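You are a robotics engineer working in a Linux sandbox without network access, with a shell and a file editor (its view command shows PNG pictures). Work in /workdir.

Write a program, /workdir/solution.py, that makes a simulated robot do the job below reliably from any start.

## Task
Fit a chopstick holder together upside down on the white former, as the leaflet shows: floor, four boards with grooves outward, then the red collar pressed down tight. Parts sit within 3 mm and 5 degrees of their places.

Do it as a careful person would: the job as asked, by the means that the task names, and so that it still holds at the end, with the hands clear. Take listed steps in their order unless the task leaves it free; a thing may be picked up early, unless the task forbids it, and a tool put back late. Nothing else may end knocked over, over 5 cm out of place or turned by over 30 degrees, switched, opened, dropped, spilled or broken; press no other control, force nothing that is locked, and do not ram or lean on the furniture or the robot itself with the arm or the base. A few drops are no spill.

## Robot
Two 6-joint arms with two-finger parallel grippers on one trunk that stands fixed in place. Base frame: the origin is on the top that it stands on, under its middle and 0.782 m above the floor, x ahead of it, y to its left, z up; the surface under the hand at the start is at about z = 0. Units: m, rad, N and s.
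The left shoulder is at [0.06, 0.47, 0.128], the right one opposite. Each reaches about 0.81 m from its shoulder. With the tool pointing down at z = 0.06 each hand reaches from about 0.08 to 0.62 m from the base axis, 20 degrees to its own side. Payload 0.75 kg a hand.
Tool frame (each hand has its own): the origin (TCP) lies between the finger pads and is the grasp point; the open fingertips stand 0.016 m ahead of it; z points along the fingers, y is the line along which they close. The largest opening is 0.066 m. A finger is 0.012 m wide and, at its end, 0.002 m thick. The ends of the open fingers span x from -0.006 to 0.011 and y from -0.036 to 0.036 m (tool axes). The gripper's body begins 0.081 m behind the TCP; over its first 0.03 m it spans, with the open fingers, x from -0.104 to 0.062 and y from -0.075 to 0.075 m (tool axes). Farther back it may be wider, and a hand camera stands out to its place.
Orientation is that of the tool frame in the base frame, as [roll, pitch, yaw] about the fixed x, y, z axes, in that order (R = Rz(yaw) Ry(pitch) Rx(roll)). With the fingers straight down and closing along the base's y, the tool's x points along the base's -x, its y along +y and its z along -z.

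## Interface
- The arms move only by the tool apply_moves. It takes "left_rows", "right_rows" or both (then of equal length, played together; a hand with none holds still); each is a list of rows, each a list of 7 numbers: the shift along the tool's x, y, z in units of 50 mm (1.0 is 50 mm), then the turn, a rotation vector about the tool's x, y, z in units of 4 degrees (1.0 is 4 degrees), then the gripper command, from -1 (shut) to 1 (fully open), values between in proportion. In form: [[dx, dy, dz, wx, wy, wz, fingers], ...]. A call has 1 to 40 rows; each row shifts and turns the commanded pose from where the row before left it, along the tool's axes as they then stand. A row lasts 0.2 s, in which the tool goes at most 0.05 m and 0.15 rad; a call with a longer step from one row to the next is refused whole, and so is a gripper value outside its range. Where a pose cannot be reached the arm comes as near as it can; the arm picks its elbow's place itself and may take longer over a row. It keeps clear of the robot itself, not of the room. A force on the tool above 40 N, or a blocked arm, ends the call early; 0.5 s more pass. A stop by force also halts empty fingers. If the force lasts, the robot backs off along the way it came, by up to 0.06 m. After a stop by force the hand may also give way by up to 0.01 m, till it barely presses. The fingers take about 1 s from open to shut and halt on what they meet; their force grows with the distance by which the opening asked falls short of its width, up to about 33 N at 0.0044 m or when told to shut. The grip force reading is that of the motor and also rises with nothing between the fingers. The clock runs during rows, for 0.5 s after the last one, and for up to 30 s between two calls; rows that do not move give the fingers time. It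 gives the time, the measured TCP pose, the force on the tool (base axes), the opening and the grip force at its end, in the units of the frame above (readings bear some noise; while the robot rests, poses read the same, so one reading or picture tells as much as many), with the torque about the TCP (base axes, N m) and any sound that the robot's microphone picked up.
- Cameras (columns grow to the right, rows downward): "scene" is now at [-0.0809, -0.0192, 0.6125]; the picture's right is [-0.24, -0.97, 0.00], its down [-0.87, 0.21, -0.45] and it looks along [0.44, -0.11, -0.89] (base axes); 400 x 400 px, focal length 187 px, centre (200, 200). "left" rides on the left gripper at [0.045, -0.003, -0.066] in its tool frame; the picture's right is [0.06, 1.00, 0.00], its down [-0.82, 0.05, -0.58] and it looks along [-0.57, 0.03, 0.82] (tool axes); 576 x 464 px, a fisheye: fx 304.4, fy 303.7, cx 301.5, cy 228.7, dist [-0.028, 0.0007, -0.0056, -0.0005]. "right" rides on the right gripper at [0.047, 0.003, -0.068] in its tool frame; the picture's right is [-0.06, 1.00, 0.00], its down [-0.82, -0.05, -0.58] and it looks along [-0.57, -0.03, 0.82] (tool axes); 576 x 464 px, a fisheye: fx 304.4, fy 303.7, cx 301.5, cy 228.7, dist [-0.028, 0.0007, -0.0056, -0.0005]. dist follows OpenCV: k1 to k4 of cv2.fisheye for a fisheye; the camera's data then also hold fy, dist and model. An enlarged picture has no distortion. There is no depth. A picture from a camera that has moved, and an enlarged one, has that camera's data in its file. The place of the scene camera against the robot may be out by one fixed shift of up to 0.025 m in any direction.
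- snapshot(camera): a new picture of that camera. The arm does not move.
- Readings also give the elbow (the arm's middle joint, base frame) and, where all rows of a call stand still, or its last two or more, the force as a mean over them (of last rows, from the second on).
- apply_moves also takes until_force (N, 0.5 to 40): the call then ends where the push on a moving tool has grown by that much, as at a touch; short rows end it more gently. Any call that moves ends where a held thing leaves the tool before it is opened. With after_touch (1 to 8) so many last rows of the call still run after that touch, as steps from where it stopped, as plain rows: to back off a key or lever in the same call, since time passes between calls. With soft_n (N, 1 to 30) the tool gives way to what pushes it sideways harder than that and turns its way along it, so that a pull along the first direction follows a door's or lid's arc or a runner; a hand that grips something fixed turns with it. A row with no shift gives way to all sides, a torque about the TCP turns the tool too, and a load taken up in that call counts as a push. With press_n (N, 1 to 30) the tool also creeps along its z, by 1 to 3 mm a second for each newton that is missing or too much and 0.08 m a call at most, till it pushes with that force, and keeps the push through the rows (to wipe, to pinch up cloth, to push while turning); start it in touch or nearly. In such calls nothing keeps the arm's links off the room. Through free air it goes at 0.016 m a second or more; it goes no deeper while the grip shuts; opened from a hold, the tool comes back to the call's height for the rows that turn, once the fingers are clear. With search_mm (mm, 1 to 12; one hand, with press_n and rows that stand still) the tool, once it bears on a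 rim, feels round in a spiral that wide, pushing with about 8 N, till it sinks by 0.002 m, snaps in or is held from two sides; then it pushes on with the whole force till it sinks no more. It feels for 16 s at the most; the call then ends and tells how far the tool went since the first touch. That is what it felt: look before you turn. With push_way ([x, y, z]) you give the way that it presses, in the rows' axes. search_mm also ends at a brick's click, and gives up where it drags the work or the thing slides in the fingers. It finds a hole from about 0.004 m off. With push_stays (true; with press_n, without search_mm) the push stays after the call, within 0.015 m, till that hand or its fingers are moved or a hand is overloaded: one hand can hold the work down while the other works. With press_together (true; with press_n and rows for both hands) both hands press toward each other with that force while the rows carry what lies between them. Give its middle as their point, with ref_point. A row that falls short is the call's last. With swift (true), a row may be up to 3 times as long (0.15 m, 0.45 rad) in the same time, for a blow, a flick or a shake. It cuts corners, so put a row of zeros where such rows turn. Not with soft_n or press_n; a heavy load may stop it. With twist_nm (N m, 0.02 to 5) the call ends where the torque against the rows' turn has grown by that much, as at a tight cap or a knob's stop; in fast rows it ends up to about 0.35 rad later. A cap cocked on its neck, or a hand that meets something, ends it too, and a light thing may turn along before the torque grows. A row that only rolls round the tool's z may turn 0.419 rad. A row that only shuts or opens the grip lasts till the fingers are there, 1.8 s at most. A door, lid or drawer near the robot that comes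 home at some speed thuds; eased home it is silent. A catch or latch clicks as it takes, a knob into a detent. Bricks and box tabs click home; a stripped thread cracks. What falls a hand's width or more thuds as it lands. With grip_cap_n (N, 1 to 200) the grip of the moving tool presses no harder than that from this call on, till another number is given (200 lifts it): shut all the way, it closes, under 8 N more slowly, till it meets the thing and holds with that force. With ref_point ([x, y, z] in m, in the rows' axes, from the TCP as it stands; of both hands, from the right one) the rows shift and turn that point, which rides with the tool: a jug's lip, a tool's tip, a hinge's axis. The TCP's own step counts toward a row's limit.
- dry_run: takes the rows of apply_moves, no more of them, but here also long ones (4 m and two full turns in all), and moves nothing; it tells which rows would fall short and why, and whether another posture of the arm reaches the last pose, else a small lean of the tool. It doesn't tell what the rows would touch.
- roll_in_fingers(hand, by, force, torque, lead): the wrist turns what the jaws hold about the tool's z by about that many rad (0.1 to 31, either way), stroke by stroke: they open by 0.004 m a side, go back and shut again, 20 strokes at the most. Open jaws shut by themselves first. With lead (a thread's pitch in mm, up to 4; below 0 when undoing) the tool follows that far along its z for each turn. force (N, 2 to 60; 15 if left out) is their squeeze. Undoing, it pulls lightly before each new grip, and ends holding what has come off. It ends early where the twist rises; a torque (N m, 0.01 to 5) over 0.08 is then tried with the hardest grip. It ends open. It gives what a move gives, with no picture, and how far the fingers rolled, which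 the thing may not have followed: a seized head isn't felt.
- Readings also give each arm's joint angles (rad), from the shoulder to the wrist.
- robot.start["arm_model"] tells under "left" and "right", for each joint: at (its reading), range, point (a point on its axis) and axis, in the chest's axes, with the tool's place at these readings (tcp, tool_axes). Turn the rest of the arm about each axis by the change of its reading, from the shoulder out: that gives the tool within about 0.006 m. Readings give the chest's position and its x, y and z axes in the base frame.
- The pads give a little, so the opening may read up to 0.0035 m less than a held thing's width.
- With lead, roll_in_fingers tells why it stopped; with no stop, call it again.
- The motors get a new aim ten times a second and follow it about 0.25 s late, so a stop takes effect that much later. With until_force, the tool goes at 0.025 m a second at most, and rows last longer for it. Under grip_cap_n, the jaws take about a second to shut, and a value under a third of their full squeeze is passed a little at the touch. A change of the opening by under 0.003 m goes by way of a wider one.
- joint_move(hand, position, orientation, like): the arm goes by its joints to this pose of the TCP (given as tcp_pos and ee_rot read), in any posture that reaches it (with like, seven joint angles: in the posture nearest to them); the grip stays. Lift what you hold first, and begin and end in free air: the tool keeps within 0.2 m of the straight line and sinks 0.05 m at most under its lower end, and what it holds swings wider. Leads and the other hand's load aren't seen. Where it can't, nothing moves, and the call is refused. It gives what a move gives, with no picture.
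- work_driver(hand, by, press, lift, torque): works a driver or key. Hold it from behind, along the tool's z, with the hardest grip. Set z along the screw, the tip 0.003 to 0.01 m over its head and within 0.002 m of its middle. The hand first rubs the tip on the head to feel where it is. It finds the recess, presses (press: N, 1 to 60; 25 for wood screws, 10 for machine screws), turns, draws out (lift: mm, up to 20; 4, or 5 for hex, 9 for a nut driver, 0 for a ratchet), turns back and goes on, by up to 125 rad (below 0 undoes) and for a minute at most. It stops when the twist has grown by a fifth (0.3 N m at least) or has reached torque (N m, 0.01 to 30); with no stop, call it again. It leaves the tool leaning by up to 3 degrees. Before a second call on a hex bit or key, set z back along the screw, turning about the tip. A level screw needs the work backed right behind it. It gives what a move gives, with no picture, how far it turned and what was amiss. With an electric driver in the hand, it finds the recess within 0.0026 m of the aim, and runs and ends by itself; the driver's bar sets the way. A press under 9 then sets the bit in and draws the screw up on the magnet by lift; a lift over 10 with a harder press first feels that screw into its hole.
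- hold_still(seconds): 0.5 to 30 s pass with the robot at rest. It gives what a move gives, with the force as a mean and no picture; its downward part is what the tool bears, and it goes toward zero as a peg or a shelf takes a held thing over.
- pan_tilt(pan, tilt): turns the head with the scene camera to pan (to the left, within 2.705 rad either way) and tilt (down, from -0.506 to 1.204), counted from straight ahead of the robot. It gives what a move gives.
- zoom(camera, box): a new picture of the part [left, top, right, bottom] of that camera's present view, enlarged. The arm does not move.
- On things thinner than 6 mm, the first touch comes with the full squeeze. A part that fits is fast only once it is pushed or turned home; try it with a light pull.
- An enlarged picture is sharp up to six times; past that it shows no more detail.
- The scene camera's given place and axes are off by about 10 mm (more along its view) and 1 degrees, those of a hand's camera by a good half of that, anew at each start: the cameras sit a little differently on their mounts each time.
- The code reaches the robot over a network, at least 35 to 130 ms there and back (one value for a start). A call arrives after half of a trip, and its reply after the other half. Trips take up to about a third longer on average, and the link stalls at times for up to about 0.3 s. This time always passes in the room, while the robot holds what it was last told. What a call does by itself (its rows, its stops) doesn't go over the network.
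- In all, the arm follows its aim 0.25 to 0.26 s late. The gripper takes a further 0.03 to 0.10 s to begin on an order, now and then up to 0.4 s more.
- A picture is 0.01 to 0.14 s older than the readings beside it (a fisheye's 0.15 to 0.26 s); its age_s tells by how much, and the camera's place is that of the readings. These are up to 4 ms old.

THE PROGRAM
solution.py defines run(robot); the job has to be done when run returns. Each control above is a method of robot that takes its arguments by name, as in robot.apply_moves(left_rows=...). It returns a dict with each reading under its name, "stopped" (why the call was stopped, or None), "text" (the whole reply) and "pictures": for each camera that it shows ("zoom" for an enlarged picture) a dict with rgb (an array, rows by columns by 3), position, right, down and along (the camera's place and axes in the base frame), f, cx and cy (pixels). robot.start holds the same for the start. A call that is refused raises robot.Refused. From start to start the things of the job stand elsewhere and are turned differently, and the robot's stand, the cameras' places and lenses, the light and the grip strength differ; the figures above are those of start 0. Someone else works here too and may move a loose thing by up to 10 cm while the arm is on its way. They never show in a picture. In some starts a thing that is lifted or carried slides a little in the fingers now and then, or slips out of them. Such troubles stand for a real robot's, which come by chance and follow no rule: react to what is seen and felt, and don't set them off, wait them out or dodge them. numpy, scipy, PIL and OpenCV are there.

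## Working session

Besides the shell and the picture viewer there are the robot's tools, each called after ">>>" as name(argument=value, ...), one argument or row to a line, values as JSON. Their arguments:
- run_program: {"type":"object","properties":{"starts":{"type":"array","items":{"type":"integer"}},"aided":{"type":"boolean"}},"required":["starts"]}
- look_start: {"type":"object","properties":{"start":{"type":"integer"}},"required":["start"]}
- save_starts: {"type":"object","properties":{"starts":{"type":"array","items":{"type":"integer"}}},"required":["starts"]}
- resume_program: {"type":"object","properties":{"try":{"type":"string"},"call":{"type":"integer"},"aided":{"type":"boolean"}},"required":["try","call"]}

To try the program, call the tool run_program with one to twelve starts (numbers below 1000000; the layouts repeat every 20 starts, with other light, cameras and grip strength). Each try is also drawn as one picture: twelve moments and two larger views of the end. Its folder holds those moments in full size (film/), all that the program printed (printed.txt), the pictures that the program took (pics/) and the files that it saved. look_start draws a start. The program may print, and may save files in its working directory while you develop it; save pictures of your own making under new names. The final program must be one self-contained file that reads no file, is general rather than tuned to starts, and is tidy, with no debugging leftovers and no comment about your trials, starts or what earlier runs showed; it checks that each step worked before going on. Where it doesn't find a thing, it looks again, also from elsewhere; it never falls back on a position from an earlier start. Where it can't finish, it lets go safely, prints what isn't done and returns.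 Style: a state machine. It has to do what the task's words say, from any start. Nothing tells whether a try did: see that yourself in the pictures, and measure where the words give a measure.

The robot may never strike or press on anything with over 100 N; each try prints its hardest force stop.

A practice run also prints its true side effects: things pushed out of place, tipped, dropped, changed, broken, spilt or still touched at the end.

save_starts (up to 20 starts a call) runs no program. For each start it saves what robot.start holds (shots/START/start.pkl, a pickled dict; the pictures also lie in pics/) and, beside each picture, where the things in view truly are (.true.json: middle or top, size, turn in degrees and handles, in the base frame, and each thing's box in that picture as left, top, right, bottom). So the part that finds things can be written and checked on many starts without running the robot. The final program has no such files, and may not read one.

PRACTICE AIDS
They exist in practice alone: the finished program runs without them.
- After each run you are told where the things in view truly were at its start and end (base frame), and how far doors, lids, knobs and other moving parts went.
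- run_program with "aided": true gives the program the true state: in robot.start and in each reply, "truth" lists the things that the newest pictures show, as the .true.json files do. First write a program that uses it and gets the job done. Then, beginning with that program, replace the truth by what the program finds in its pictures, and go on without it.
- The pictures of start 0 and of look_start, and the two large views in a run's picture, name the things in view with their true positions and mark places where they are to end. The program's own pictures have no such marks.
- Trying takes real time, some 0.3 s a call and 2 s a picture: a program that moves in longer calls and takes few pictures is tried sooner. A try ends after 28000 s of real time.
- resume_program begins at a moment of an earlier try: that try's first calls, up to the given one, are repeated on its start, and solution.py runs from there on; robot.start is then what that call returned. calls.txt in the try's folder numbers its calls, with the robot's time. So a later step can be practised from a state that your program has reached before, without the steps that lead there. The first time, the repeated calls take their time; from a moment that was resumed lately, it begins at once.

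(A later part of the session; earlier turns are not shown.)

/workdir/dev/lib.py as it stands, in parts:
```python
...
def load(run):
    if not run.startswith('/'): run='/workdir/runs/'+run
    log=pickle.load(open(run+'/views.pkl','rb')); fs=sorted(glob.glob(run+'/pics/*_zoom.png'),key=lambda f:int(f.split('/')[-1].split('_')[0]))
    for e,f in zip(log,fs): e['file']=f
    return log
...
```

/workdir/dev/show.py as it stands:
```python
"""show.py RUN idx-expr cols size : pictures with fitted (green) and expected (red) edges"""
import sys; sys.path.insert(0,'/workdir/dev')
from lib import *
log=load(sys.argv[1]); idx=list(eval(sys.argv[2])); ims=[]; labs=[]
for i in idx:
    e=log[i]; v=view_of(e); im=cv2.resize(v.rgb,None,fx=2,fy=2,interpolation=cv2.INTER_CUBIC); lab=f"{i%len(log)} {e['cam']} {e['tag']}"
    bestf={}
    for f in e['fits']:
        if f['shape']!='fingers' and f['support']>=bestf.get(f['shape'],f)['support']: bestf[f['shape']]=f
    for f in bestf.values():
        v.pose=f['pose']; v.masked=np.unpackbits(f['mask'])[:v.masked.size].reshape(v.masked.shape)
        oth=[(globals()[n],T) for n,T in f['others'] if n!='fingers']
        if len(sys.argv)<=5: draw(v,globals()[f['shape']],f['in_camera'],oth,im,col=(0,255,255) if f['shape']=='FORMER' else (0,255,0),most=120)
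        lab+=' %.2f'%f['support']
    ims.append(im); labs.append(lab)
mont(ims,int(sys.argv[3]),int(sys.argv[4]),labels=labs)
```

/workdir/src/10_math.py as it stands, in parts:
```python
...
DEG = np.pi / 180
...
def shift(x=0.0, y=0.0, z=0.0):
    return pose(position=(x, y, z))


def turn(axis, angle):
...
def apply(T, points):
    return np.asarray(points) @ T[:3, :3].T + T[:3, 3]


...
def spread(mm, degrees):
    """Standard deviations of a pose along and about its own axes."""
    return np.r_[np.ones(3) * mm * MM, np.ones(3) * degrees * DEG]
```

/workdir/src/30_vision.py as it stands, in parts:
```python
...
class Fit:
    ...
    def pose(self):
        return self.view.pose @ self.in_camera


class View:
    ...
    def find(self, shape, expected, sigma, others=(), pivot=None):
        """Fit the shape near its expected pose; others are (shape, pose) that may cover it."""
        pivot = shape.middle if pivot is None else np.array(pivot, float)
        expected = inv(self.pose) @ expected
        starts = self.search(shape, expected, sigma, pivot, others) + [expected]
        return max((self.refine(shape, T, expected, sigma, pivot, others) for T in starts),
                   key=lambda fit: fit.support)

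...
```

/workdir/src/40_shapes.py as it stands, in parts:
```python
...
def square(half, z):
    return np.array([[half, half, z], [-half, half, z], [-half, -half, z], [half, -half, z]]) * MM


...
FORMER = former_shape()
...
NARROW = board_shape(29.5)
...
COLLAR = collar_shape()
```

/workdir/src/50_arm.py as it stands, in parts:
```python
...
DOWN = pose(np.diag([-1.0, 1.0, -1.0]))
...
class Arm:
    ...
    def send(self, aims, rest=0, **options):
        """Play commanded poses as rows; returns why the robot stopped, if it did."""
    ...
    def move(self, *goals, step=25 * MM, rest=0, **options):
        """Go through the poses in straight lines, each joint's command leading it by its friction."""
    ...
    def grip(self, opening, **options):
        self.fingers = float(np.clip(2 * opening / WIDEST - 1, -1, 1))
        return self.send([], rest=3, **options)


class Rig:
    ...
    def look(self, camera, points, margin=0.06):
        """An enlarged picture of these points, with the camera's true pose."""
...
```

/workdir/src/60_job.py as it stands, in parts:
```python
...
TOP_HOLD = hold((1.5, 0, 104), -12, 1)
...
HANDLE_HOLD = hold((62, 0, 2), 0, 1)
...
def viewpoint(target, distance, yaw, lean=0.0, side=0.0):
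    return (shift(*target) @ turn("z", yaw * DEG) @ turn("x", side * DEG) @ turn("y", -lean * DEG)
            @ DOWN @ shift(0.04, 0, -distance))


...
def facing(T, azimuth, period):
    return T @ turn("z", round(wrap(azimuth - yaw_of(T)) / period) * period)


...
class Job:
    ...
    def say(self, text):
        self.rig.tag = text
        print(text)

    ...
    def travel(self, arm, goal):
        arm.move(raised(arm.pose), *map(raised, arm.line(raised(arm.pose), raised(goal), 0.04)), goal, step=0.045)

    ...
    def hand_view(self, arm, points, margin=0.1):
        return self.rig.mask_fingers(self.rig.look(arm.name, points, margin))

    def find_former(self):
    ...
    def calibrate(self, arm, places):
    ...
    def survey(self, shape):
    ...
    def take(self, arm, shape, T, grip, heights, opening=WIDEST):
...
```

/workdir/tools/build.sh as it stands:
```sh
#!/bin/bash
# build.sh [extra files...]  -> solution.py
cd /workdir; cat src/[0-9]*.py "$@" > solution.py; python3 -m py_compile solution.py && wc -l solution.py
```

```bash
cd /workdir && grep -v ' scene ' runs/009_start0/out.txt | sed -n '32,400p' | cut -c1-150
```

```text
    . pic 10 left FORMER sup 0.94 d [-0.8 -1.1 0.7 | -0.6 -0.1 -0.2]
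    . pic 11 left FORMER sup 0.95 d [0.6 -1.9 -0.5 | -0.3 -0.5 -0.1]
    . pic 11 left FORMER sup 0.47 d [13.4 -3.3 0.1 | -0.4 -4.4 2.0]
    . pic 11 left FORMER sup 0.95 d [-0.0 -0.2 -0.2 | -0.2 -0.5 -0.1]
survey
floor look [220.84 166.2  112.73] [2.76 2.87 3.15] [64.64 39.26 21.59]
floor look [163.92 114.73  74.65] [8.53 6.16 4.55] [167.35 116.67  74.62]
floor look [150.94 109.19  70.99] [17.31 17.94 15.5 ] [141.89  99.31  60.98]
floor look [54.34 52.05 52.57] [15.01 14.77 14.84] [65.66 64.81 64.62]
floor look [142.19 100.    64.32] [16.43 16.1  13.86] [130.11  87.33  53.74]
found ['[280.7 13.9 25.6 | -0.2 0.1 3.5]']
take
    # grip right 66.1 F 0.1 moved [0.3 0.0 0.4 | 0.0 0.0 0.1] call 45
    . pic 16 right FLOOR sup 0.86 d [1.4 1.6 -2.1 | 0.0 0.1 0.1]
    ~ settle right 0.6 -> 0.6 in 0 call 47
    . pic 17 right FLOOR sup 0.81 d [-0.4 -0.0 -1.0 | 0.0 0.3 -0.0]
    ~ settle right 0.6 -> 0.6 in 0 call 49
    . pic 18 right FLOOR sup 0.80 d [-0.1 -0.1 -0.1 | -0.1 0.1 0.2]
before grip [-0.5 -0.5 -0.2 | 0.3 0.5 -0.0]
    # grip right 47.3 F 32.9 moved [0.0 -0.0 1.8 | -0.1 -0.2 0.0] call 51
    . pic 19 right FLOOR sup 0.81 d [-0.2 0.4 3.0 | 1.1 -0.2 -0.6]
tips in part [-0.11  0.09 -3.61] opening 0.0473
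place floor
    . pic 20 right FLOOR sup 0.77 d [0.8 -0.0 -0.0 | -0.1 0.4 0.1]
    . pic 20 right FORMER sup 0.93 d [-0.4 -0.5 0.2 | 0.1 0.1 -0.1]
held in former [1.5 1.0 142.8 | 0.4 0.3 -89.8]
    ~ settle right 0.7 -> 0.3 in 4 call 60
    . pic 21 right FLOOR sup 0.78 d [0.6 -0.3 -0.2 | -0.1 0.0 0.1]
    . pic 21 right FORMER sup 0.91 d [0.1 -0.2 0.9 | 0.2 0.0 -0.1]
held in former [-0.9 -0.7 120.5 | -0.4 0.2 -90.0]
    ~ settle right 0.7 -> 0.4 in 6 call 68
    . pic 22 right FLOOR sup 0.80 d [0.6 -0.2 -0.0 | 0.0 -0.0 0.0]
    . pic 22 right FORMER sup 0.91 d [-0.2 -0.2 0.6 | 0.1 0.0 -0.1]
held in former [0.3 0.3 117.0 | 0.3 0.2 -90.1]
    # grip right 66.1 F 0.0 moved [1.1 1.0 1.9 | -0.1 0.0 -0.1] call 71
    . pic 23 right FORMER sup 0.86 d [0.0 -0.8 0.9 | -0.3 0.1 -0.3]
    . pic 23 right FLOOR sup 0.98 d [0.3 -0.1 -0.5 | -0.0 0.4 -0.0]
RESULT [0.3 -0.1 -0.5 | -0.0 0.4 -0.0]
survey
found ['[251.2 108.3 7.4 | 0.1 0.2 -176.4]', '[372.0 -328.7 8.1 | -0.4 0.4 176.7]']
take
    # grip right 66.1 F 0.0 moved [-0.2 0.1 -0.3 | 0.0 0.0 -0.0] call 83
    . pic 31 right NARROW sup 0.86 d [1.2 -0.7 -1.4 | -0.1 -0.7 -0.0]
    ~ settle right 1.4 -> 0.4 in 2 call 87
    . pic 32 right NARROW sup 0.84 d [-0.3 -0.2 0.9 | -0.0 0.1 0.0]
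    ~ settle right 0.8 -> 0.8 in 0 call 89
    . pic 33 right NARROW sup 0.85 d [-0.2 0.0 -0.6 | 0.1 0.0 -0.0]
before grip [0.6 0.4 -0.3 | -0.2 0.2 -0.2]
    # grip right 46.9 F 32.6 moved [-0.4 0.1 0.5 | -0.2 -0.1 -0.1] call 91
    . pic 34 right NARROW sup 0.86 d [-1.4 -0.0 0.8 | 0.0 0.8 0.1]
tips in part [  2.03  -0.36 103.77] opening 0.0469
place board
    . pic 35 right NARROW sup 0.92 d [0.3 -0.0 -0.5 | 0.1 -0.0 -0.1]
    . pic 35 right FORMER sup 0.87 d [0.1 0.3 0.3 | 0.1 -0.3 -0.0]
held in former [0.1 -42.7 33.8 | -1.6 -1.5 -90.1]
    ~ settle right 1.2 -> 0.4 in 8 call 105
    . pic 36 right NARROW sup 0.91 d [0.4 -0.3 -0.2 | 0.0 -0.1 0.1]
    . pic 36 right FORMER sup 0.91 d [-0.2 0.1 -0.0 | 0.1 -0.3 -0.0]
held in former [0.3 -34.3 27.6 | -1.4 -1.5 -90.1]
    ~ settle right 0.9 -> 0.5 in 3 call 110
    . pic 37 right NARROW sup 0.94 d [-0.8 -0.0 -0.2 | 0.1 0.6 0.0]
    . pic 37 right FORMER sup 0.91 d [-0.0 0.2 0.3 | 0.1 -0.2 0.0]
held in former [-1.0 -33.1 12.3 | -2.4 -2.6 -89.9]
    # grip right 65.8 F 0.0 moved [-0.2 0.1 0.9 | -0.0 0.2 0.0] call 113
    . pic 38 right NARROW sup 0.92 d [-0.0 0.1 0.4 | -0.3 -0.2 0.1]
    . pic 38 right FORMER sup 0.88 d [-0.1 0.2 0.3 | 0.1 -0.4 -0.0]
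held in former [-0.9 -33.0 12.1 | -3.1 -2.4 -89.8]
    . pic 39 right FORMER sup 0.85 d [0.0 -0.2 0.3 | -0.0 -0.2 -0.1]
    . pic 39 right NARROW sup 0.91 d [0.4 -0.9 0.1 | -0.3 -0.3 0.2]
RESULT [0.4 -0.9 0.1 | -0.3 -0.3 0.2]
survey
found ['[251.2 108.3 7.4 | 0.1 0.1 -176.4]']
take
    # grip left 66.1 F 0.2 moved [-0.7 0.1 0.3 | -0.2 0.1 0.1] call 127
    . pic 46 left NARROW sup 0.86 d [0.4 0.8 -0.9 | -0.1 0.1 0.2]
    ~ settle left 1.5 -> 0.6 in 1 call 130
    . pic 47 left NARROW sup 0.92 d [0.2 0.2 0.3 | 0.0 0.0 -0.0]
    ~ settle left 0.7 -> 0.7 in 0 call 132
    . pic 48 left NARROW sup 0.80 d [-0.2 -0.1 0.1 | 0.0 0.0 0.0]
before grip [0.6 0.2 0.2 | 0.1 0.3 -0.1]
    # grip left 50.4 F 32.5 moved [-0.0 0.1 0.4 | -0.1 0.2 0.2] call 134
    . pic 49 left NARROW sup 0.83 d [0.6 1.0 0.5 | 0.2 -0.3 0.1]
tips in part [-5.66 -0.61 73.04] opening 0.0504
hand over
    . pic 50 left NARROW sup 0.82 d [-0.3 0.5 0.1 | -0.0 0.1 0.0]
tips in part [-5.46 -1.14 72.91] opening 0.0504
take
    # grip right 65.8 F 0.0 moved [0.1 0.1 -0.1 | 0.0 -0.0 -0.0] call 140
    . pic 51 right NARROW sup 0.90 d [-0.4 -0.2 -0.1 | 0.4 -0.3 -0.2]
    ~ settle right 0.8 -> 0.7 in 1 call 143
    . pic 52 right NARROW sup 0.89 d [0.0 -0.1 0.2 | -0.0 0.0 0.0]
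    ~ settle right 1.4 -> 0.8 in 2 call 147
    . pic 53 right NARROW sup 0.90 d [-0.2 -1.0 1.8 | -0.1 0.0 -0.1]
before grip [-0.9 -0.5 1.4 | 0.0 -0.2 -0.2]
    # grip right 46.5 F 33.2 moved [-0.0 0.4 -1.5 | -0.2 -0.1 0.4] call 149
    # grip left 66.1 F 0.1 moved [0.2 -0.1 -0.1 | -0.0 0.1 0.0] call 151
    . pic 55 right NARROW sup 0.90 d [0.4 0.9 -2.3 | 0.2 -0.1 0.4]
tips in part [  0.64  -0.05 104.79] opening 0.0465
place board
    . pic 56 right NARROW sup 0.89 d [0.3 0.3 -0.3 | -0.0 -0.1 -0.0]
    . pic 56 right FORMER sup 0.85 d [-0.5 -0.1 -0.2 | -0.0 0.2 -0.0]
held in former [-0.6 43.7 33.8 | 1.1 -1.6 90.1]
    ~ settle right 2.2 -> 0.6 in 2 call 161
    . pic 57 right NARROW sup 0.89 d [-0.0 0.2 0.0 | -0.0 -0.1 0.0]
    . pic 57 right FORMER sup 0.89 d [-0.4 0.1 0.2 | 0.3 -0.2 0.0]
held in former [0.3 34.7 27.0 | 1.5 -1.2 89.9]
    ~ settle right 1.1 -> 1.8 in 8 call 171
    . pic 58 right NARROW sup 0.90 d [-3.2 -0.1 -0.2 | -0.0 1.7 -0.0]
    . pic 58 right FORMER sup 0.94 d [-0.2 0.1 0.2 | 0.2 -0.3 0.0]
held in former [-0.7 33.1 12.7 | 1.9 -2.3 90.0]
    # grip right 65.8 F 0.1 moved [0.2 -0.4 -0.1 | 0.1 0.2 -0.0] call 174
    . pic 59 right NARROW sup 0.87 d [-0.7 -0.7 -1.1 | 0.7 2.0 -0.2]
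    . pic 59 right FORMER sup 0.90 d [-0.3 -0.2 0.1 | -0.0 0.1 0.0]
held in former [-0.9 33.2 12.1 | 0.9 -0.7 90.0]
    . pic 60 right FORMER sup 0.87 d [-0.4 0.1 0.0 | 0.2 -0.2 0.1]
    . pic 60 right NARROW sup 0.92 d [0.5 0.7 0.2 | 0.5 3.1 -0.1]
RESULT [0.5 0.7 0.2 | 0.5 3.1 -0.1]
survey
found ['[331.0 113.0 8.7 | 0.4 0.2 -176.4]', '[410.7 117.8 9.2 | 0.6 0.1 -176.3]']
take
    # grip left 66.1 F 0.1 moved [-0.5 0.1 0.1 | -0.0 -0.1 0.1] call 187
    . pic 66 left WIDE sup 0.90 d [0.7 0.6 -1.5 | -0.0 -0.1 0.1]
    ~ settle left 2.1 -> 0.5 in 2 call 191
    . pic 67 left WIDE sup 0.91 d [-0.1 0.3 0.5 | 0.0 -0.0 0.1]
    ~ settle left 0.5 -> 0.5 in 0 call 193
    . pic 68 left WIDE sup 0.91 d [0.1 -0.5 -0.5 | 0.0 0.1 -0.1]
before grip [1.0 0.1 -0.6 | 0.2 -0.0 0.0]
    # grip left 61.6 F 32.6 moved [-0.5 0.3 0.8 | -0.1 0.2 0.1] call 195
    . pic 69 left WIDE sup 0.90 d [1.0 0.7 1.2 | 0.1 -0.7 0.1]
tips in part [-5.01 -0.45 73.02] opening 0.0616
hand over
    . pic 70 left WIDE sup 0.93 d [-0.8 0.4 -0.1 | -0.0 0.0 0.1]
tips in part [-4.27 -0.84 73.1 ] opening 0.0616
take
    # grip right 65.8 F 0.0 moved [0.2 0.4 -0.4 | 0.0 -0.0 -0.0] call 201
    . pic 71 right WIDE sup 0.93 d [0.1 0.0 -0.5 | 0.3 -0.4 -0.2]
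    ~ settle right 1.8 -> 0.6 in 1 call 204
    . pic 72 right WIDE sup 0.93 d [-0.2 -0.5 0.3 | -0.1 -0.1 -0.1]
    ~ settle right 1.6 -> 0.7 in 2 call 208
    . pic 73 right WIDE sup 0.95 d [-0.0 -0.8 1.1 | -0.0 0.1 0.0]
before grip [-0.7 -0.3 0.3 | -0.2 0.2 0.1]
    # grip right 57.7 F 33.5 moved [-0.2 0.1 -0.4 | -0.0 -0.1 -0.0] call 210
    # grip left 66.1 F 0.1 moved [0.4 1.2 0.2 | -0.4 0.2 -0.0] call 212
    . pic 75 right WIDE sup 0.95 d [0.5 1.0 -1.3 | 0.2 -0.1 0.1]
tips in part [  0.54  -0.44 104.85] opening 0.0577
place board
    . pic 76 right WIDE sup 0.93 d [0.6 -0.1 -0.1 | 0.0 0.0 -0.1]
    . pic 76 right FORMER sup 0.73 d [-0.3 -0.4 0.7 | -0.5 -0.0 0.1]
held in former [-43.9 1.6 34.0 | 2.5 -1.1 179.9]
    ~ settle right 1.9 -> 1.3 in 8 call 228
    . pic 77 right WIDE sup 0.93 d [0.1 -0.2 -0.1 | 0.0 0.1 -0.0]
    . pic 77 right FORMER sup 0.87 d [-0.1 -0.1 0.7 | -0.6 -0.3 0.1]
held in former [-34.3 0.9 26.8 | 3.2 -0.3 179.9]
    ~ settle right 1.3 -> 0.4 in 1 call 231
    . pic 78 right WIDE sup 0.93 d [-3.5 0.4 -0.2 | 0.1 2.0 -0.0]
    . pic 78 right FORMER sup 0.84 d [-0.3 -0.3 0.5 | -0.6 -0.1 0.1]
held in former [-35.3 2.6 20.3 | 2.5 -0.4 179.8]
    # grip right 66.1 F 0.0 moved [-0.1 2.2 0.4 | -0.5 0.2 0.2] call 234
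    . pic 79 right WIDE sup 0.68 d [-2.4 3.4 -0.5 | 0.8 1.6 0.4]
    . pic 79 right FORMER sup 0.82 d [-0.1 -0.1 0.7 | -0.5 0.0 0.1]
held in former [-33.4 2.4 19.3 | 0.0 0.3 179.9]
    . pic 80 right FORMER sup 0.67 d [-1.5 -0.0 -0.3 | -0.3 -0.4 -0.0]
    . pic 80 right WIDE sup 0.39 d [-3.3 -1.5 -0.6 | -2.2 0.9 0.4]
RESULT [-3.3 -1.5 -0.6 | -2.2 0.9 0.4]
survey
found ['[410.7 117.8 9.4 | 0.8 0.1 -176.4]']
take
    # grip left 66.1 F 0.1 moved [-0.8 0.0 0.2 | -0.1 0.1 0.2] call 247
    . pic 86 left WIDE sup 0.89 d [0.6 0.4 -2.0 | -0.1 -0.4 0.2]
    ~ settle left 1.3 -> 0.7 in 2 call 251
    . pic 87 left WIDE sup 0.90 d [-0.2 0.6 0.4 | 0.2 0.0 -0.0]
    ~ settle left 1.7 -> 0.4 in 2 call 255
    . pic 88 left WIDE sup 0.90 d [-0.6 0.1 0.3 | 0.1 0.2 -0.1]
before grip [-1.0 -0.1 0.1 | 0.1 -0.2 0.1]
    # grip left 61.9 F 32.7 moved [0.4 0.2 0.1 | 0.0 0.1 -0.1] call 257
    . pic 89 left WIDE sup 0.91 d [0.4 0.1 -0.6 | -0.3 -0.2 0.1]
tips in part [-4.7  -0.58 72.67] opening 0.0619
hand over
    . pic 90 left WIDE sup 0.93 d [-0.1 0.2 -0.1 | 0.0 0.0 -0.0]
tips in part [-4.71 -0.79 72.79] opening 0.0616
take
    # grip right 66.1 F 0.0 moved [0.2 0.2 -0.2 | 0.0 -0.0 -0.0] call 263
    . pic 91 right WIDE sup 0.94 d [-0.4 0.1 -0.6 | 0.3 -0.4 -0.1]
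    ~ settle right 2.0 -> 0.7 in 2 call 267
    . pic 92 right WIDE sup 0.92 d [0.6 0.1 0.2 | 0.1 -0.1 -0.0]
    ~ settle right 1.9 -> 0.4 in 5 call 274
    . pic 93 right WIDE sup 0.95 d [0.1 -0.7 1.6 | -0.2 -0.0 -0.0]
before grip [-0.2 0.2 0.9 | 0.3 -0.0 -0.1]
    # grip right 57.7 F 32.5 moved [-0.2 0.1 -0.6 | -0.1 -0.0 0.2] call 276
    # grip left 66.1 F 0.1 moved [-0.6 -0.6 -0.0 | 0.1 -0.2 0.1] call 278
    . pic 95 right WIDE sup 0.94 d [0.6 0.7 -2.2 | 0.2 -0.1 0.2]
tips in part [  1.22  -0.34 105.24] opening 0.0577
place board
    . pic 96 right WIDE sup 0.89 d [-0.1 -0.4 -3.8 | 0.0 0.0 -0.1]
    . pic 96 right FORMER sup 0.77 d [-0.2 0.1 -0.0 | 0.0 -0.1 -0.1]
held in former [40.7 0.6 30.4 | 0.1 -1.7 0.1]
    ~ settle right 2.5 -> 0.6 in 1 call 288
    . pic 97 right WIDE sup 0.89 d [0.2 -0.7 -0.0 | -0.1 -0.1 0.1]
    . pic 97 right FORMER sup 0.75 d [0.9 -0.5 0.3 | -0.2 -0.6 -0.0]
held in former [34.2 0.0 27.5 | 0.3 -1.9 -0.2]
    ~ settle right 1.2 -> 0.6 in 4 call 294
    . pic 98 right WIDE sup 0.87 d [-5.9 -0.4 0.0 | -0.0 3.0 0.0]
    . pic 98 right FORMER sup 0.79 d [0.0 0.1 -0.2 | -0.0 -0.9 -0.0]
held in former [34.3 0.4 19.3 | 0.4 -1.9 0.1]
    # grip right 66.1 F 0.0 moved [-0.1 0.2 0.2 | -0.1 0.1 -0.1] call 297
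    . pic 99 right WIDE sup 0.56 d [-3.2 -0.1 -1.7 | -0.5 3.5 -0.2]
    . pic 99 right FORMER sup 0.72 d [-0.1 0.2 0.1 | -0.5 -0.8 -0.1]
held in former [31.6 0.2 16.9 | 0.3 1.5 0.1]
    . pic 100 right FORMER sup 0.79 d [0.0 0.2 -0.2 | 0.0 -0.4 -0.1]
    . pic 100 right WIDE sup 0.93 d [-0.1 0.3 0.4 | -0.0 3.5 0.1]
RESULT [-0.1 0.3 0.4 | -0.0 3.5 0.1]
survey
found ['[262.0 -320.6 11.0 | -0.2 0.0 4.2]']
take
    # grip right 45.1 F 0.1 moved [0.2 0.2 0.7 | -0.1 0.1 -0.2] call 309
    . pic 105 right COLLAR sup 0.74 d [-2.0 0.7 -1.9 | 0.1 1.0 -0.1]
    ~ settle right 2.1 -> 0.6 in 4 call 315
    . pic 106 right COLLAR sup 0.68 d [-1.2 -0.1 -0.0 | 0.1 0.3 -0.2]
    ~ settle right 2.8 -> 0.8 in 5 call 322
    . pic 107 right COLLAR sup 0.69 d [0.2 -0.4 -0.4 | -0.1 -0.1 0.2]
before grip [0.4 0.4 -0.1 | 0.1 -0.1 0.1]
    # grip right 21.0 F 33.0 moved [-0.7 -0.4 -0.1 | -0.0 -0.2 -0.1] call 324
    . pic 108 right COLLAR sup 0.71 d [0.7 -0.3 -0.4 | -0.2 -0.4 0.1]
tips in part [61.66 -0.18  2.14] opening 0.021
place collar
    . pic 109 right COLLAR sup 0.69 d [0.3 0.2 0.0 | 0.4 -0.3 0.1]
    . pic 109 right FORMER sup 0.90 d [0.2 0.0 0.5 | -0.2 -0.2 -0.1]
held in former [-2.5 -0.0 155.0 | -0.1 -0.1 -90.1]
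    ~ settle right 3.2 -> 0.9 in 8 call 337
    . pic 110 right COLLAR sup 0.69 d [0.5 -0.1 -0.1 | 0.0 -0.0 -0.0]
    . pic 110 right FORMER sup 0.92 d [0.1 -0.6 0.1 | -0.3 -0.3 -0.1]
held in former [0.1 -1.1 137.5 | 0.1 0.1 -90.1]
force [1.8, -0.6, 7.8]
    . pic 111 right COLLAR sup 0.61 d [1.1 -0.1 6.2 | 1.1 5.0 -0.1]
    . pic 111 right FORMER sup 0.91 d [-0.1 -0.2 0.2 | -0.3 -0.2 -0.1]
held in former [1.0 -0.1 132.0 | 6.1 2.9 -90.6]
force [-1.5, -5.6, 18.7]
    . pic 112 right COLLAR sup 0.53 d [0.0 -0.2 1.1 | -0.0 -0.0 -0.1]
    . pic 112 right FORMER sup 0.93 d [0.2 -0.0 0.5 | -0.1 -0.1 -0.1]
held in former [11.7 0.4 123.1 | 4.2 -0.7 -92.0]
force [5.3, -4.2, 32.1]
    . pic 113 right COLLAR sup 0.49 d [0.5 -0.2 1.4 | 0.3 0.2 -0.1]
    . pic 113 right FORMER sup 0.89 d [-0.1 -0.4 0.5 | -0.2 -0.1 -0.1]
held in former [23.9 0.3 121.8 | 7.4 -0.9 -93.5]
force [3.3, -8.2, 14.2]
    . pic 114 right COLLAR sup 0.63 d [-0.9 -0.3 0.0 | -0.3 -1.3 -0.3]
    . pic 114 right FORMER sup 0.97 d [-0.2 -0.1 0.5 | -0.0 0.0 -0.1]
held in former [14.0 -8.6 84.5 | 0.7 -1.8 -91.3]
force [2.4, -12.2, 21.1]
    . pic 115 right COLLAR sup 0.73 d [0.5 1.0 -2.2 | -0.5 -2.0 -0.3]
    . pic 115 right FORMER sup 0.98 d [0.1 -0.1 0.5 | -0.0 0.0 -0.0]
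held in former [13.5 -10.5 76.3 | -0.5 -1.9 -90.1]
force [1.9, -18.8, 30.5]
    . pic 116 right COLLAR sup 0.62 d [0.5 -0.8 -0.6 | -0.0 -0.6 0.5]
    . pic 116 right FORMER sup 0.98 d [0.1 -0.4 0.3 | -0.0 0.0 -0.0]
held in former [14.3 -13.4 70.2 | 1.2 -1.1 -88.6]
    # grip right 45.1 F 0.1 moved [-16.2 18.4 12.7 | -1.3 0.2 1.2] call 351
    . pic 117 right FORMER sup 0.51 d [-0.0 0.2 0.8 | 0.0 0.1 -0.2]
    . pic 117 right COLLAR sup 0.36 d [0.2 0.3 1.7 | 1.2 0.4 -0.6]
RESULT [0.2 0.3 1.7 | 1.2 0.4 -0.6]
cpu 39 s, 118 pictures
```

View /workdir/runs/009_start0/film.png

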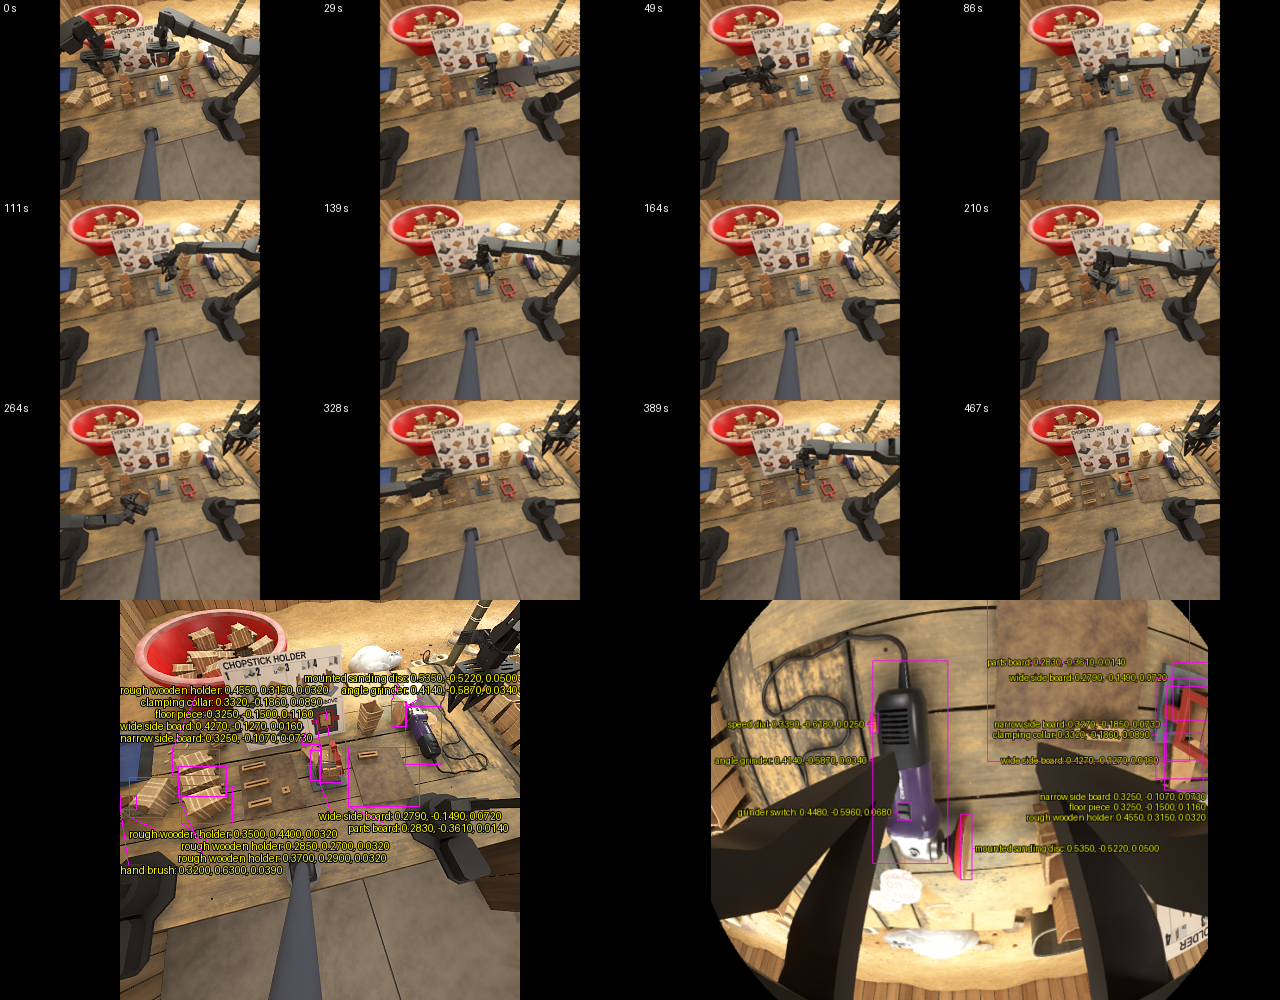

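```bash
cd /workdir && python3 dev/show.py 009_start0 "[74,77,78,80,98,100]" 3 560
```

```text
(no output)
```

View /tmp/m.png

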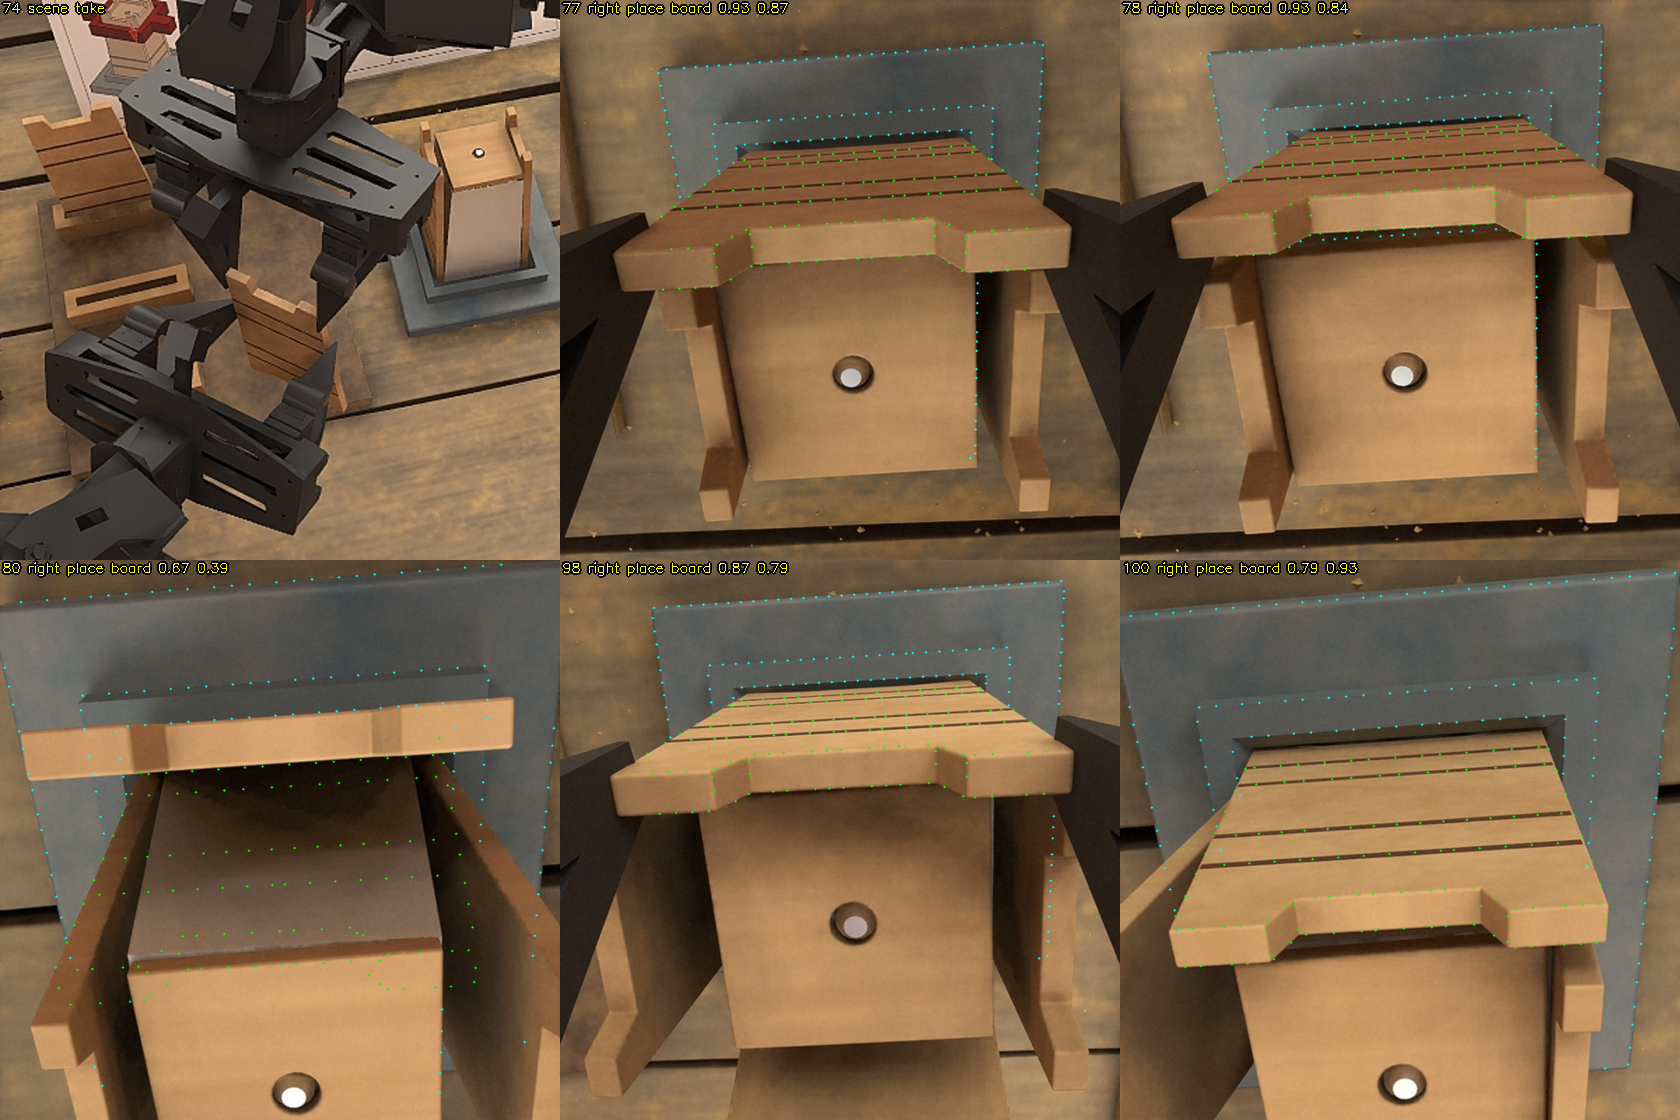

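```bash
cd /workdir
cat > dev/exp_under.py <<'EOF'

def run(robot):
    job=Job(robot); rig=job.rig; R,L=job.right,job.left
    job.find_former()
    job.calibrate(R, [(.13, 0), (.11, 90, 10), (.11, 180), (.13, 0, 30), (.13, 0, 0, 35), (.11, -90)])
    F=job.former
    job.say('rim')
    for tgt,d,yaw,lean in (((-.035,-.035,.02),.05,45,20),((-.04,-.02,.02),.06,90,25),((-.036,0,.02),.08,0,0)):
        T=viewpoint(apply(F,tgt),d,yaw,lean); T=shift(-.02,-.02 if yaw else 0,0)@T
        if yaw==90: T=shift(-.0,-.02,0)@T
        job.travel(R,T); R.send([],1)
        v=job.hand_view(R,apply(F,square(60,12)),.02); v.find(FORMER,F,spread(2,1))
        job.hand_view(R,apply(F,(-.035,-.035,.018)),.16)
    def show(shape):
        T=R.pose@job.in_hand[R]
        v=rig.look('left',apply(T,shape.points),.1)
        rig.look('scene',apply(T,shape.points),.03)
    T = facing(job.survey(COLLAR)[0], -np.pi * 0.7, np.pi)
    job.take(R, COLLAR, T, HANDLE_HOLD, (0.08, 0.025), 0.045); G=R.pose
    R.move(shift(z=.25)@G)
    job.say('under')
    A=shift(.27,-.12,.30)@turn('z',70*DEG)@DOWN; R.move(A)
    R.send([A@turn('y',-85*DEG)],1)
    B=shift(.3,.05,.30)@turn('z',110*DEG)@DOWN; L.move(shift(.3,.05,.3)@turn('z',-90*DEG)@DOWN)
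    for dz,a in ((0,80),(-.07,115),(.05,75)):
        L.send([shift(.31,.0,.30+dz)@turn('z',-90*DEG)@DOWN@turn('y',-a*DEG)],2); show(COLLAR)
    L.send([shift(.3,.15,.3)@turn('z',-90*DEG)@DOWN]); R.send([A]); R.move(shift(z=.25)@G,G); R.grip(.045)
    T=job.survey(NARROW)[0]
    job.take(R, NARROW, T, TOP_HOLD, (0.05, 0.02)); R.move(shift(z=.18)@R.pose); R.move(A)
    job.say('under')
    R.send([shift(-.02,-.05)@A@turn('y',-50*DEG)],1)
    L.send([shift(.31,.0,.24)@turn('z',-90*DEG)@DOWN@turn('y',-100*DEG)],2); show(NARROW)
EOF
bash tools/build.sh dev/exp_under.py dev/hooks.py
```

```text
1113 solution.py
```

>>> run_program(
  starts=[0],
  aided=true,
)

```text
start 0: the program ran to its end; ended at 148 s after 99 calls; force stops 0; side effects: none; picture: runs/010_start0/film.png
truly, at the start (base frame, m): narrow side board middle [0.251, 0.103, 0.068], turned -87.0 degrees; narrow side board middle [0.369, -0.331, 0.068], turned -94.0 degrees; wide side board middle [0.411, 0.112, 0.068], turned -87.0 degrees; wide side board middle [0.331, 0.108, 0.068], turned -87.0 degrees; floor piece middle [0.282, 0.01, 0.028], turned -87.0 degrees; clamping collar middle [0.262, -0.324, 0.018], turned 4.0 degrees; gluing former middle [0.325, -0.15, 0.06], turned -90.0 degrees; parts board middle [0.329, 0.062, 0.014], turned -87.0 degrees; rough wooden holder middle [0.285, 0.27, 0.032], turned -160.0 degrees; rough wooden holder middle [0.37, 0.29, 0.032], turned -162.0 degrees; rough wooden holder middle [0.455, 0.315, 0.032], turned -157.0 degrees; holder leaflet middle [0.614, -0.074, 0.133], turned -87.0 degrees; rough wooden holder middle [0.58, 0.25, 0.059], turned -62.0 degrees; parts board middle [0.283, -0.361, 0.014], turned -94.0 degrees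; rough wooden holder middle [0.35, 0.44, 0.032], turned -110.0 degrees; rough wooden holder middle [0.525, -0.381, 0.059], turned -82.0 degrees
truly, at the end (base frame, m): narrow side board middle [0.251, 0.103, 0.068], turned -87.0 degrees; narrow side board middle [0.425, -0.283, 0.009], turned 1.0 degrees; wide side board middle [0.411, 0.112, 0.068], turned -87.0 degrees; wide side board middle [0.331, 0.108, 0.068], turned -87.0 degrees; floor piece middle [0.282, 0.01, 0.028], turned -87.0 degrees; clamping collar middle [0.262, -0.322, 0.018], turned 4.0 degrees; parts board middle [0.329, 0.062, 0.014], turned -87.0 degrees; gluing former middle [0.325, -0.15, 0.06], turned -90.0 degrees; rough wooden holder middle [0.285, 0.27, 0.032], turned -160.0 degrees; holder leaflet middle [0.614, -0.074, 0.133], turned -87.0 degrees; parts board middle [0.283, -0.361, 0.014], turned -94.0 degrees; rough wooden holder middle [0.37, 0.29, 0.032], turned -162.0 degrees; rough wooden holder middle [0.455, 0.315, 0.032], turned -157.0 degrees; rough wooden holder middle [0.58, 0.25, 0.059], turned -62.0 degrees; rough wooden holder middle [0.525, -0.381, 0.059], turned -82.0 degrees
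truly, parts that move: sanding pad turns from 0 (shut) to 360 (open) degrees: -0 at the start, -0 to -0 on the way, -0 at the end; grinder switch slides from 0 (shut) to 12 (open) mm: -0 at the start, -0 to -0 on the way, -0 at the end
```

```bash
cd /workdir && grep -v ' scene ' runs/010_start0/out.txt | sed -n '21,400p' | cut -c1-250; python3 - <<'EOF'
import pickle
L=pickle.load(open('/workdir/runs/010_start0/views.pkl','rb'))
print([(i,e['cam'],e['tag']) for i,e in enumerate(L) if e['tag'] in('rim','under')])
EOF
python3 dev/show.py 010_start0 "[11,13,23,25,27,-2]" 3 560 raw
```

```text
    . pic 7 right FORMER sup 0.93 d [-0.8 -0.5 0.1 | -0.3 0.2 0.0]
rim
    . pic 8 right FORMER sup 0.88 d [-0.6 0.2 1.2 | -0.1 0.2 -0.0]
    . pic 10 right FORMER sup 0.76 d [-0.1 -0.2 0.8 | -0.1 0.1 -0.0]
    . pic 12 right FORMER sup 0.83 d [0.3 -0.1 0.2 | -0.1 0.1 -0.0]
survey
found ['[261.8 -320.2 11.2 | -0.1 0.0 4.3]']
take
    # grip right 45.1 F 0.2 moved [0.2 -0.3 1.6 | 0.2 0.2 -0.2] call 43
    . pic 18 right COLLAR sup 0.77 d [-2.2 0.5 -2.1 | 0.1 1.0 -0.1]
    ~ settle right 1.8 -> 0.7 in 2 call 47
    . pic 19 right COLLAR sup 0.68 d [-0.3 -0.1 -0.4 | 0.0 0.1 -0.1]
    ~ settle right 2.3 -> 0.8 in 1 call 50
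    . pic 20 right COLLAR sup 0.67 d [-0.1 0.1 -0.2 | 0.0 -0.1 0.1]
before grip [0.6 0.9 1.2 | -0.2 -0.2 -0.0]
    # grip right 21.0 F 33.1 moved [-0.2 -0.4 0.1 | -0.0 -0.0 0.0] call 52
under
    # grip right 44.8 F 0.0 moved [0.3 1.1 1.0 | -0.5 -0.1 -0.0] call 69
survey
found ['[250.9 108.8 7.7 | 0.1 0.2 -176.4]', '[371.9 -328.7 8.0 | -0.4 0.3 176.9]']
take
    # grip right 66.1 F 0.1 moved [-0.8 0.4 -0.2 | -0.1 -0.2 0.1] call 80
    . pic 34 right NARROW sup 0.85 d [0.7 -1.2 -1.1 | -0.1 -0.6 0.0]
    ~ settle right 1.7 -> 0.5 in 2 call 84
    . pic 35 right NARROW sup 0.86 d [-0.0 0.4 0.4 | 0.1 0.1 -0.0]
    ~ settle right 1.8 -> 0.7 in 6 call 92
    . pic 36 right NARROW sup 0.84 d [0.3 0.1 -0.1 | 0.0 -0.0 -0.0]
before grip [-0.6 0.2 -1.3 | -0.2 -0.2 -0.3]
    # grip right 46.5 F 33.0 moved [-0.1 -0.3 0.1 | 0.0 -0.0 -0.2] call 94
    ! call 95 right stopped in row 8 (right hand): the held thing left the tool; the commanded pose is now the measured one ['stopped in row 8 (right hand): the held thing left the tool; the commanded pose is now the measured one']
under
cpu 14 s, 39 pictures
[(8, 'right', 'rim'), (9, 'right', 'rim'), (10, 'right', 'rim'), (11, 'right', 'rim'), (12, 'right', 'rim'), (13, 'right', 'rim'), (21, 'left', 'under'), (22, 'scene', 'under'), (23, 'left', 'under'), (24, 'scene', 'under'), (25, 'left', 'under'), (26, 'scene', 'under'), (37, 'left', 'under'), (38, 'scene', 'under')]
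```

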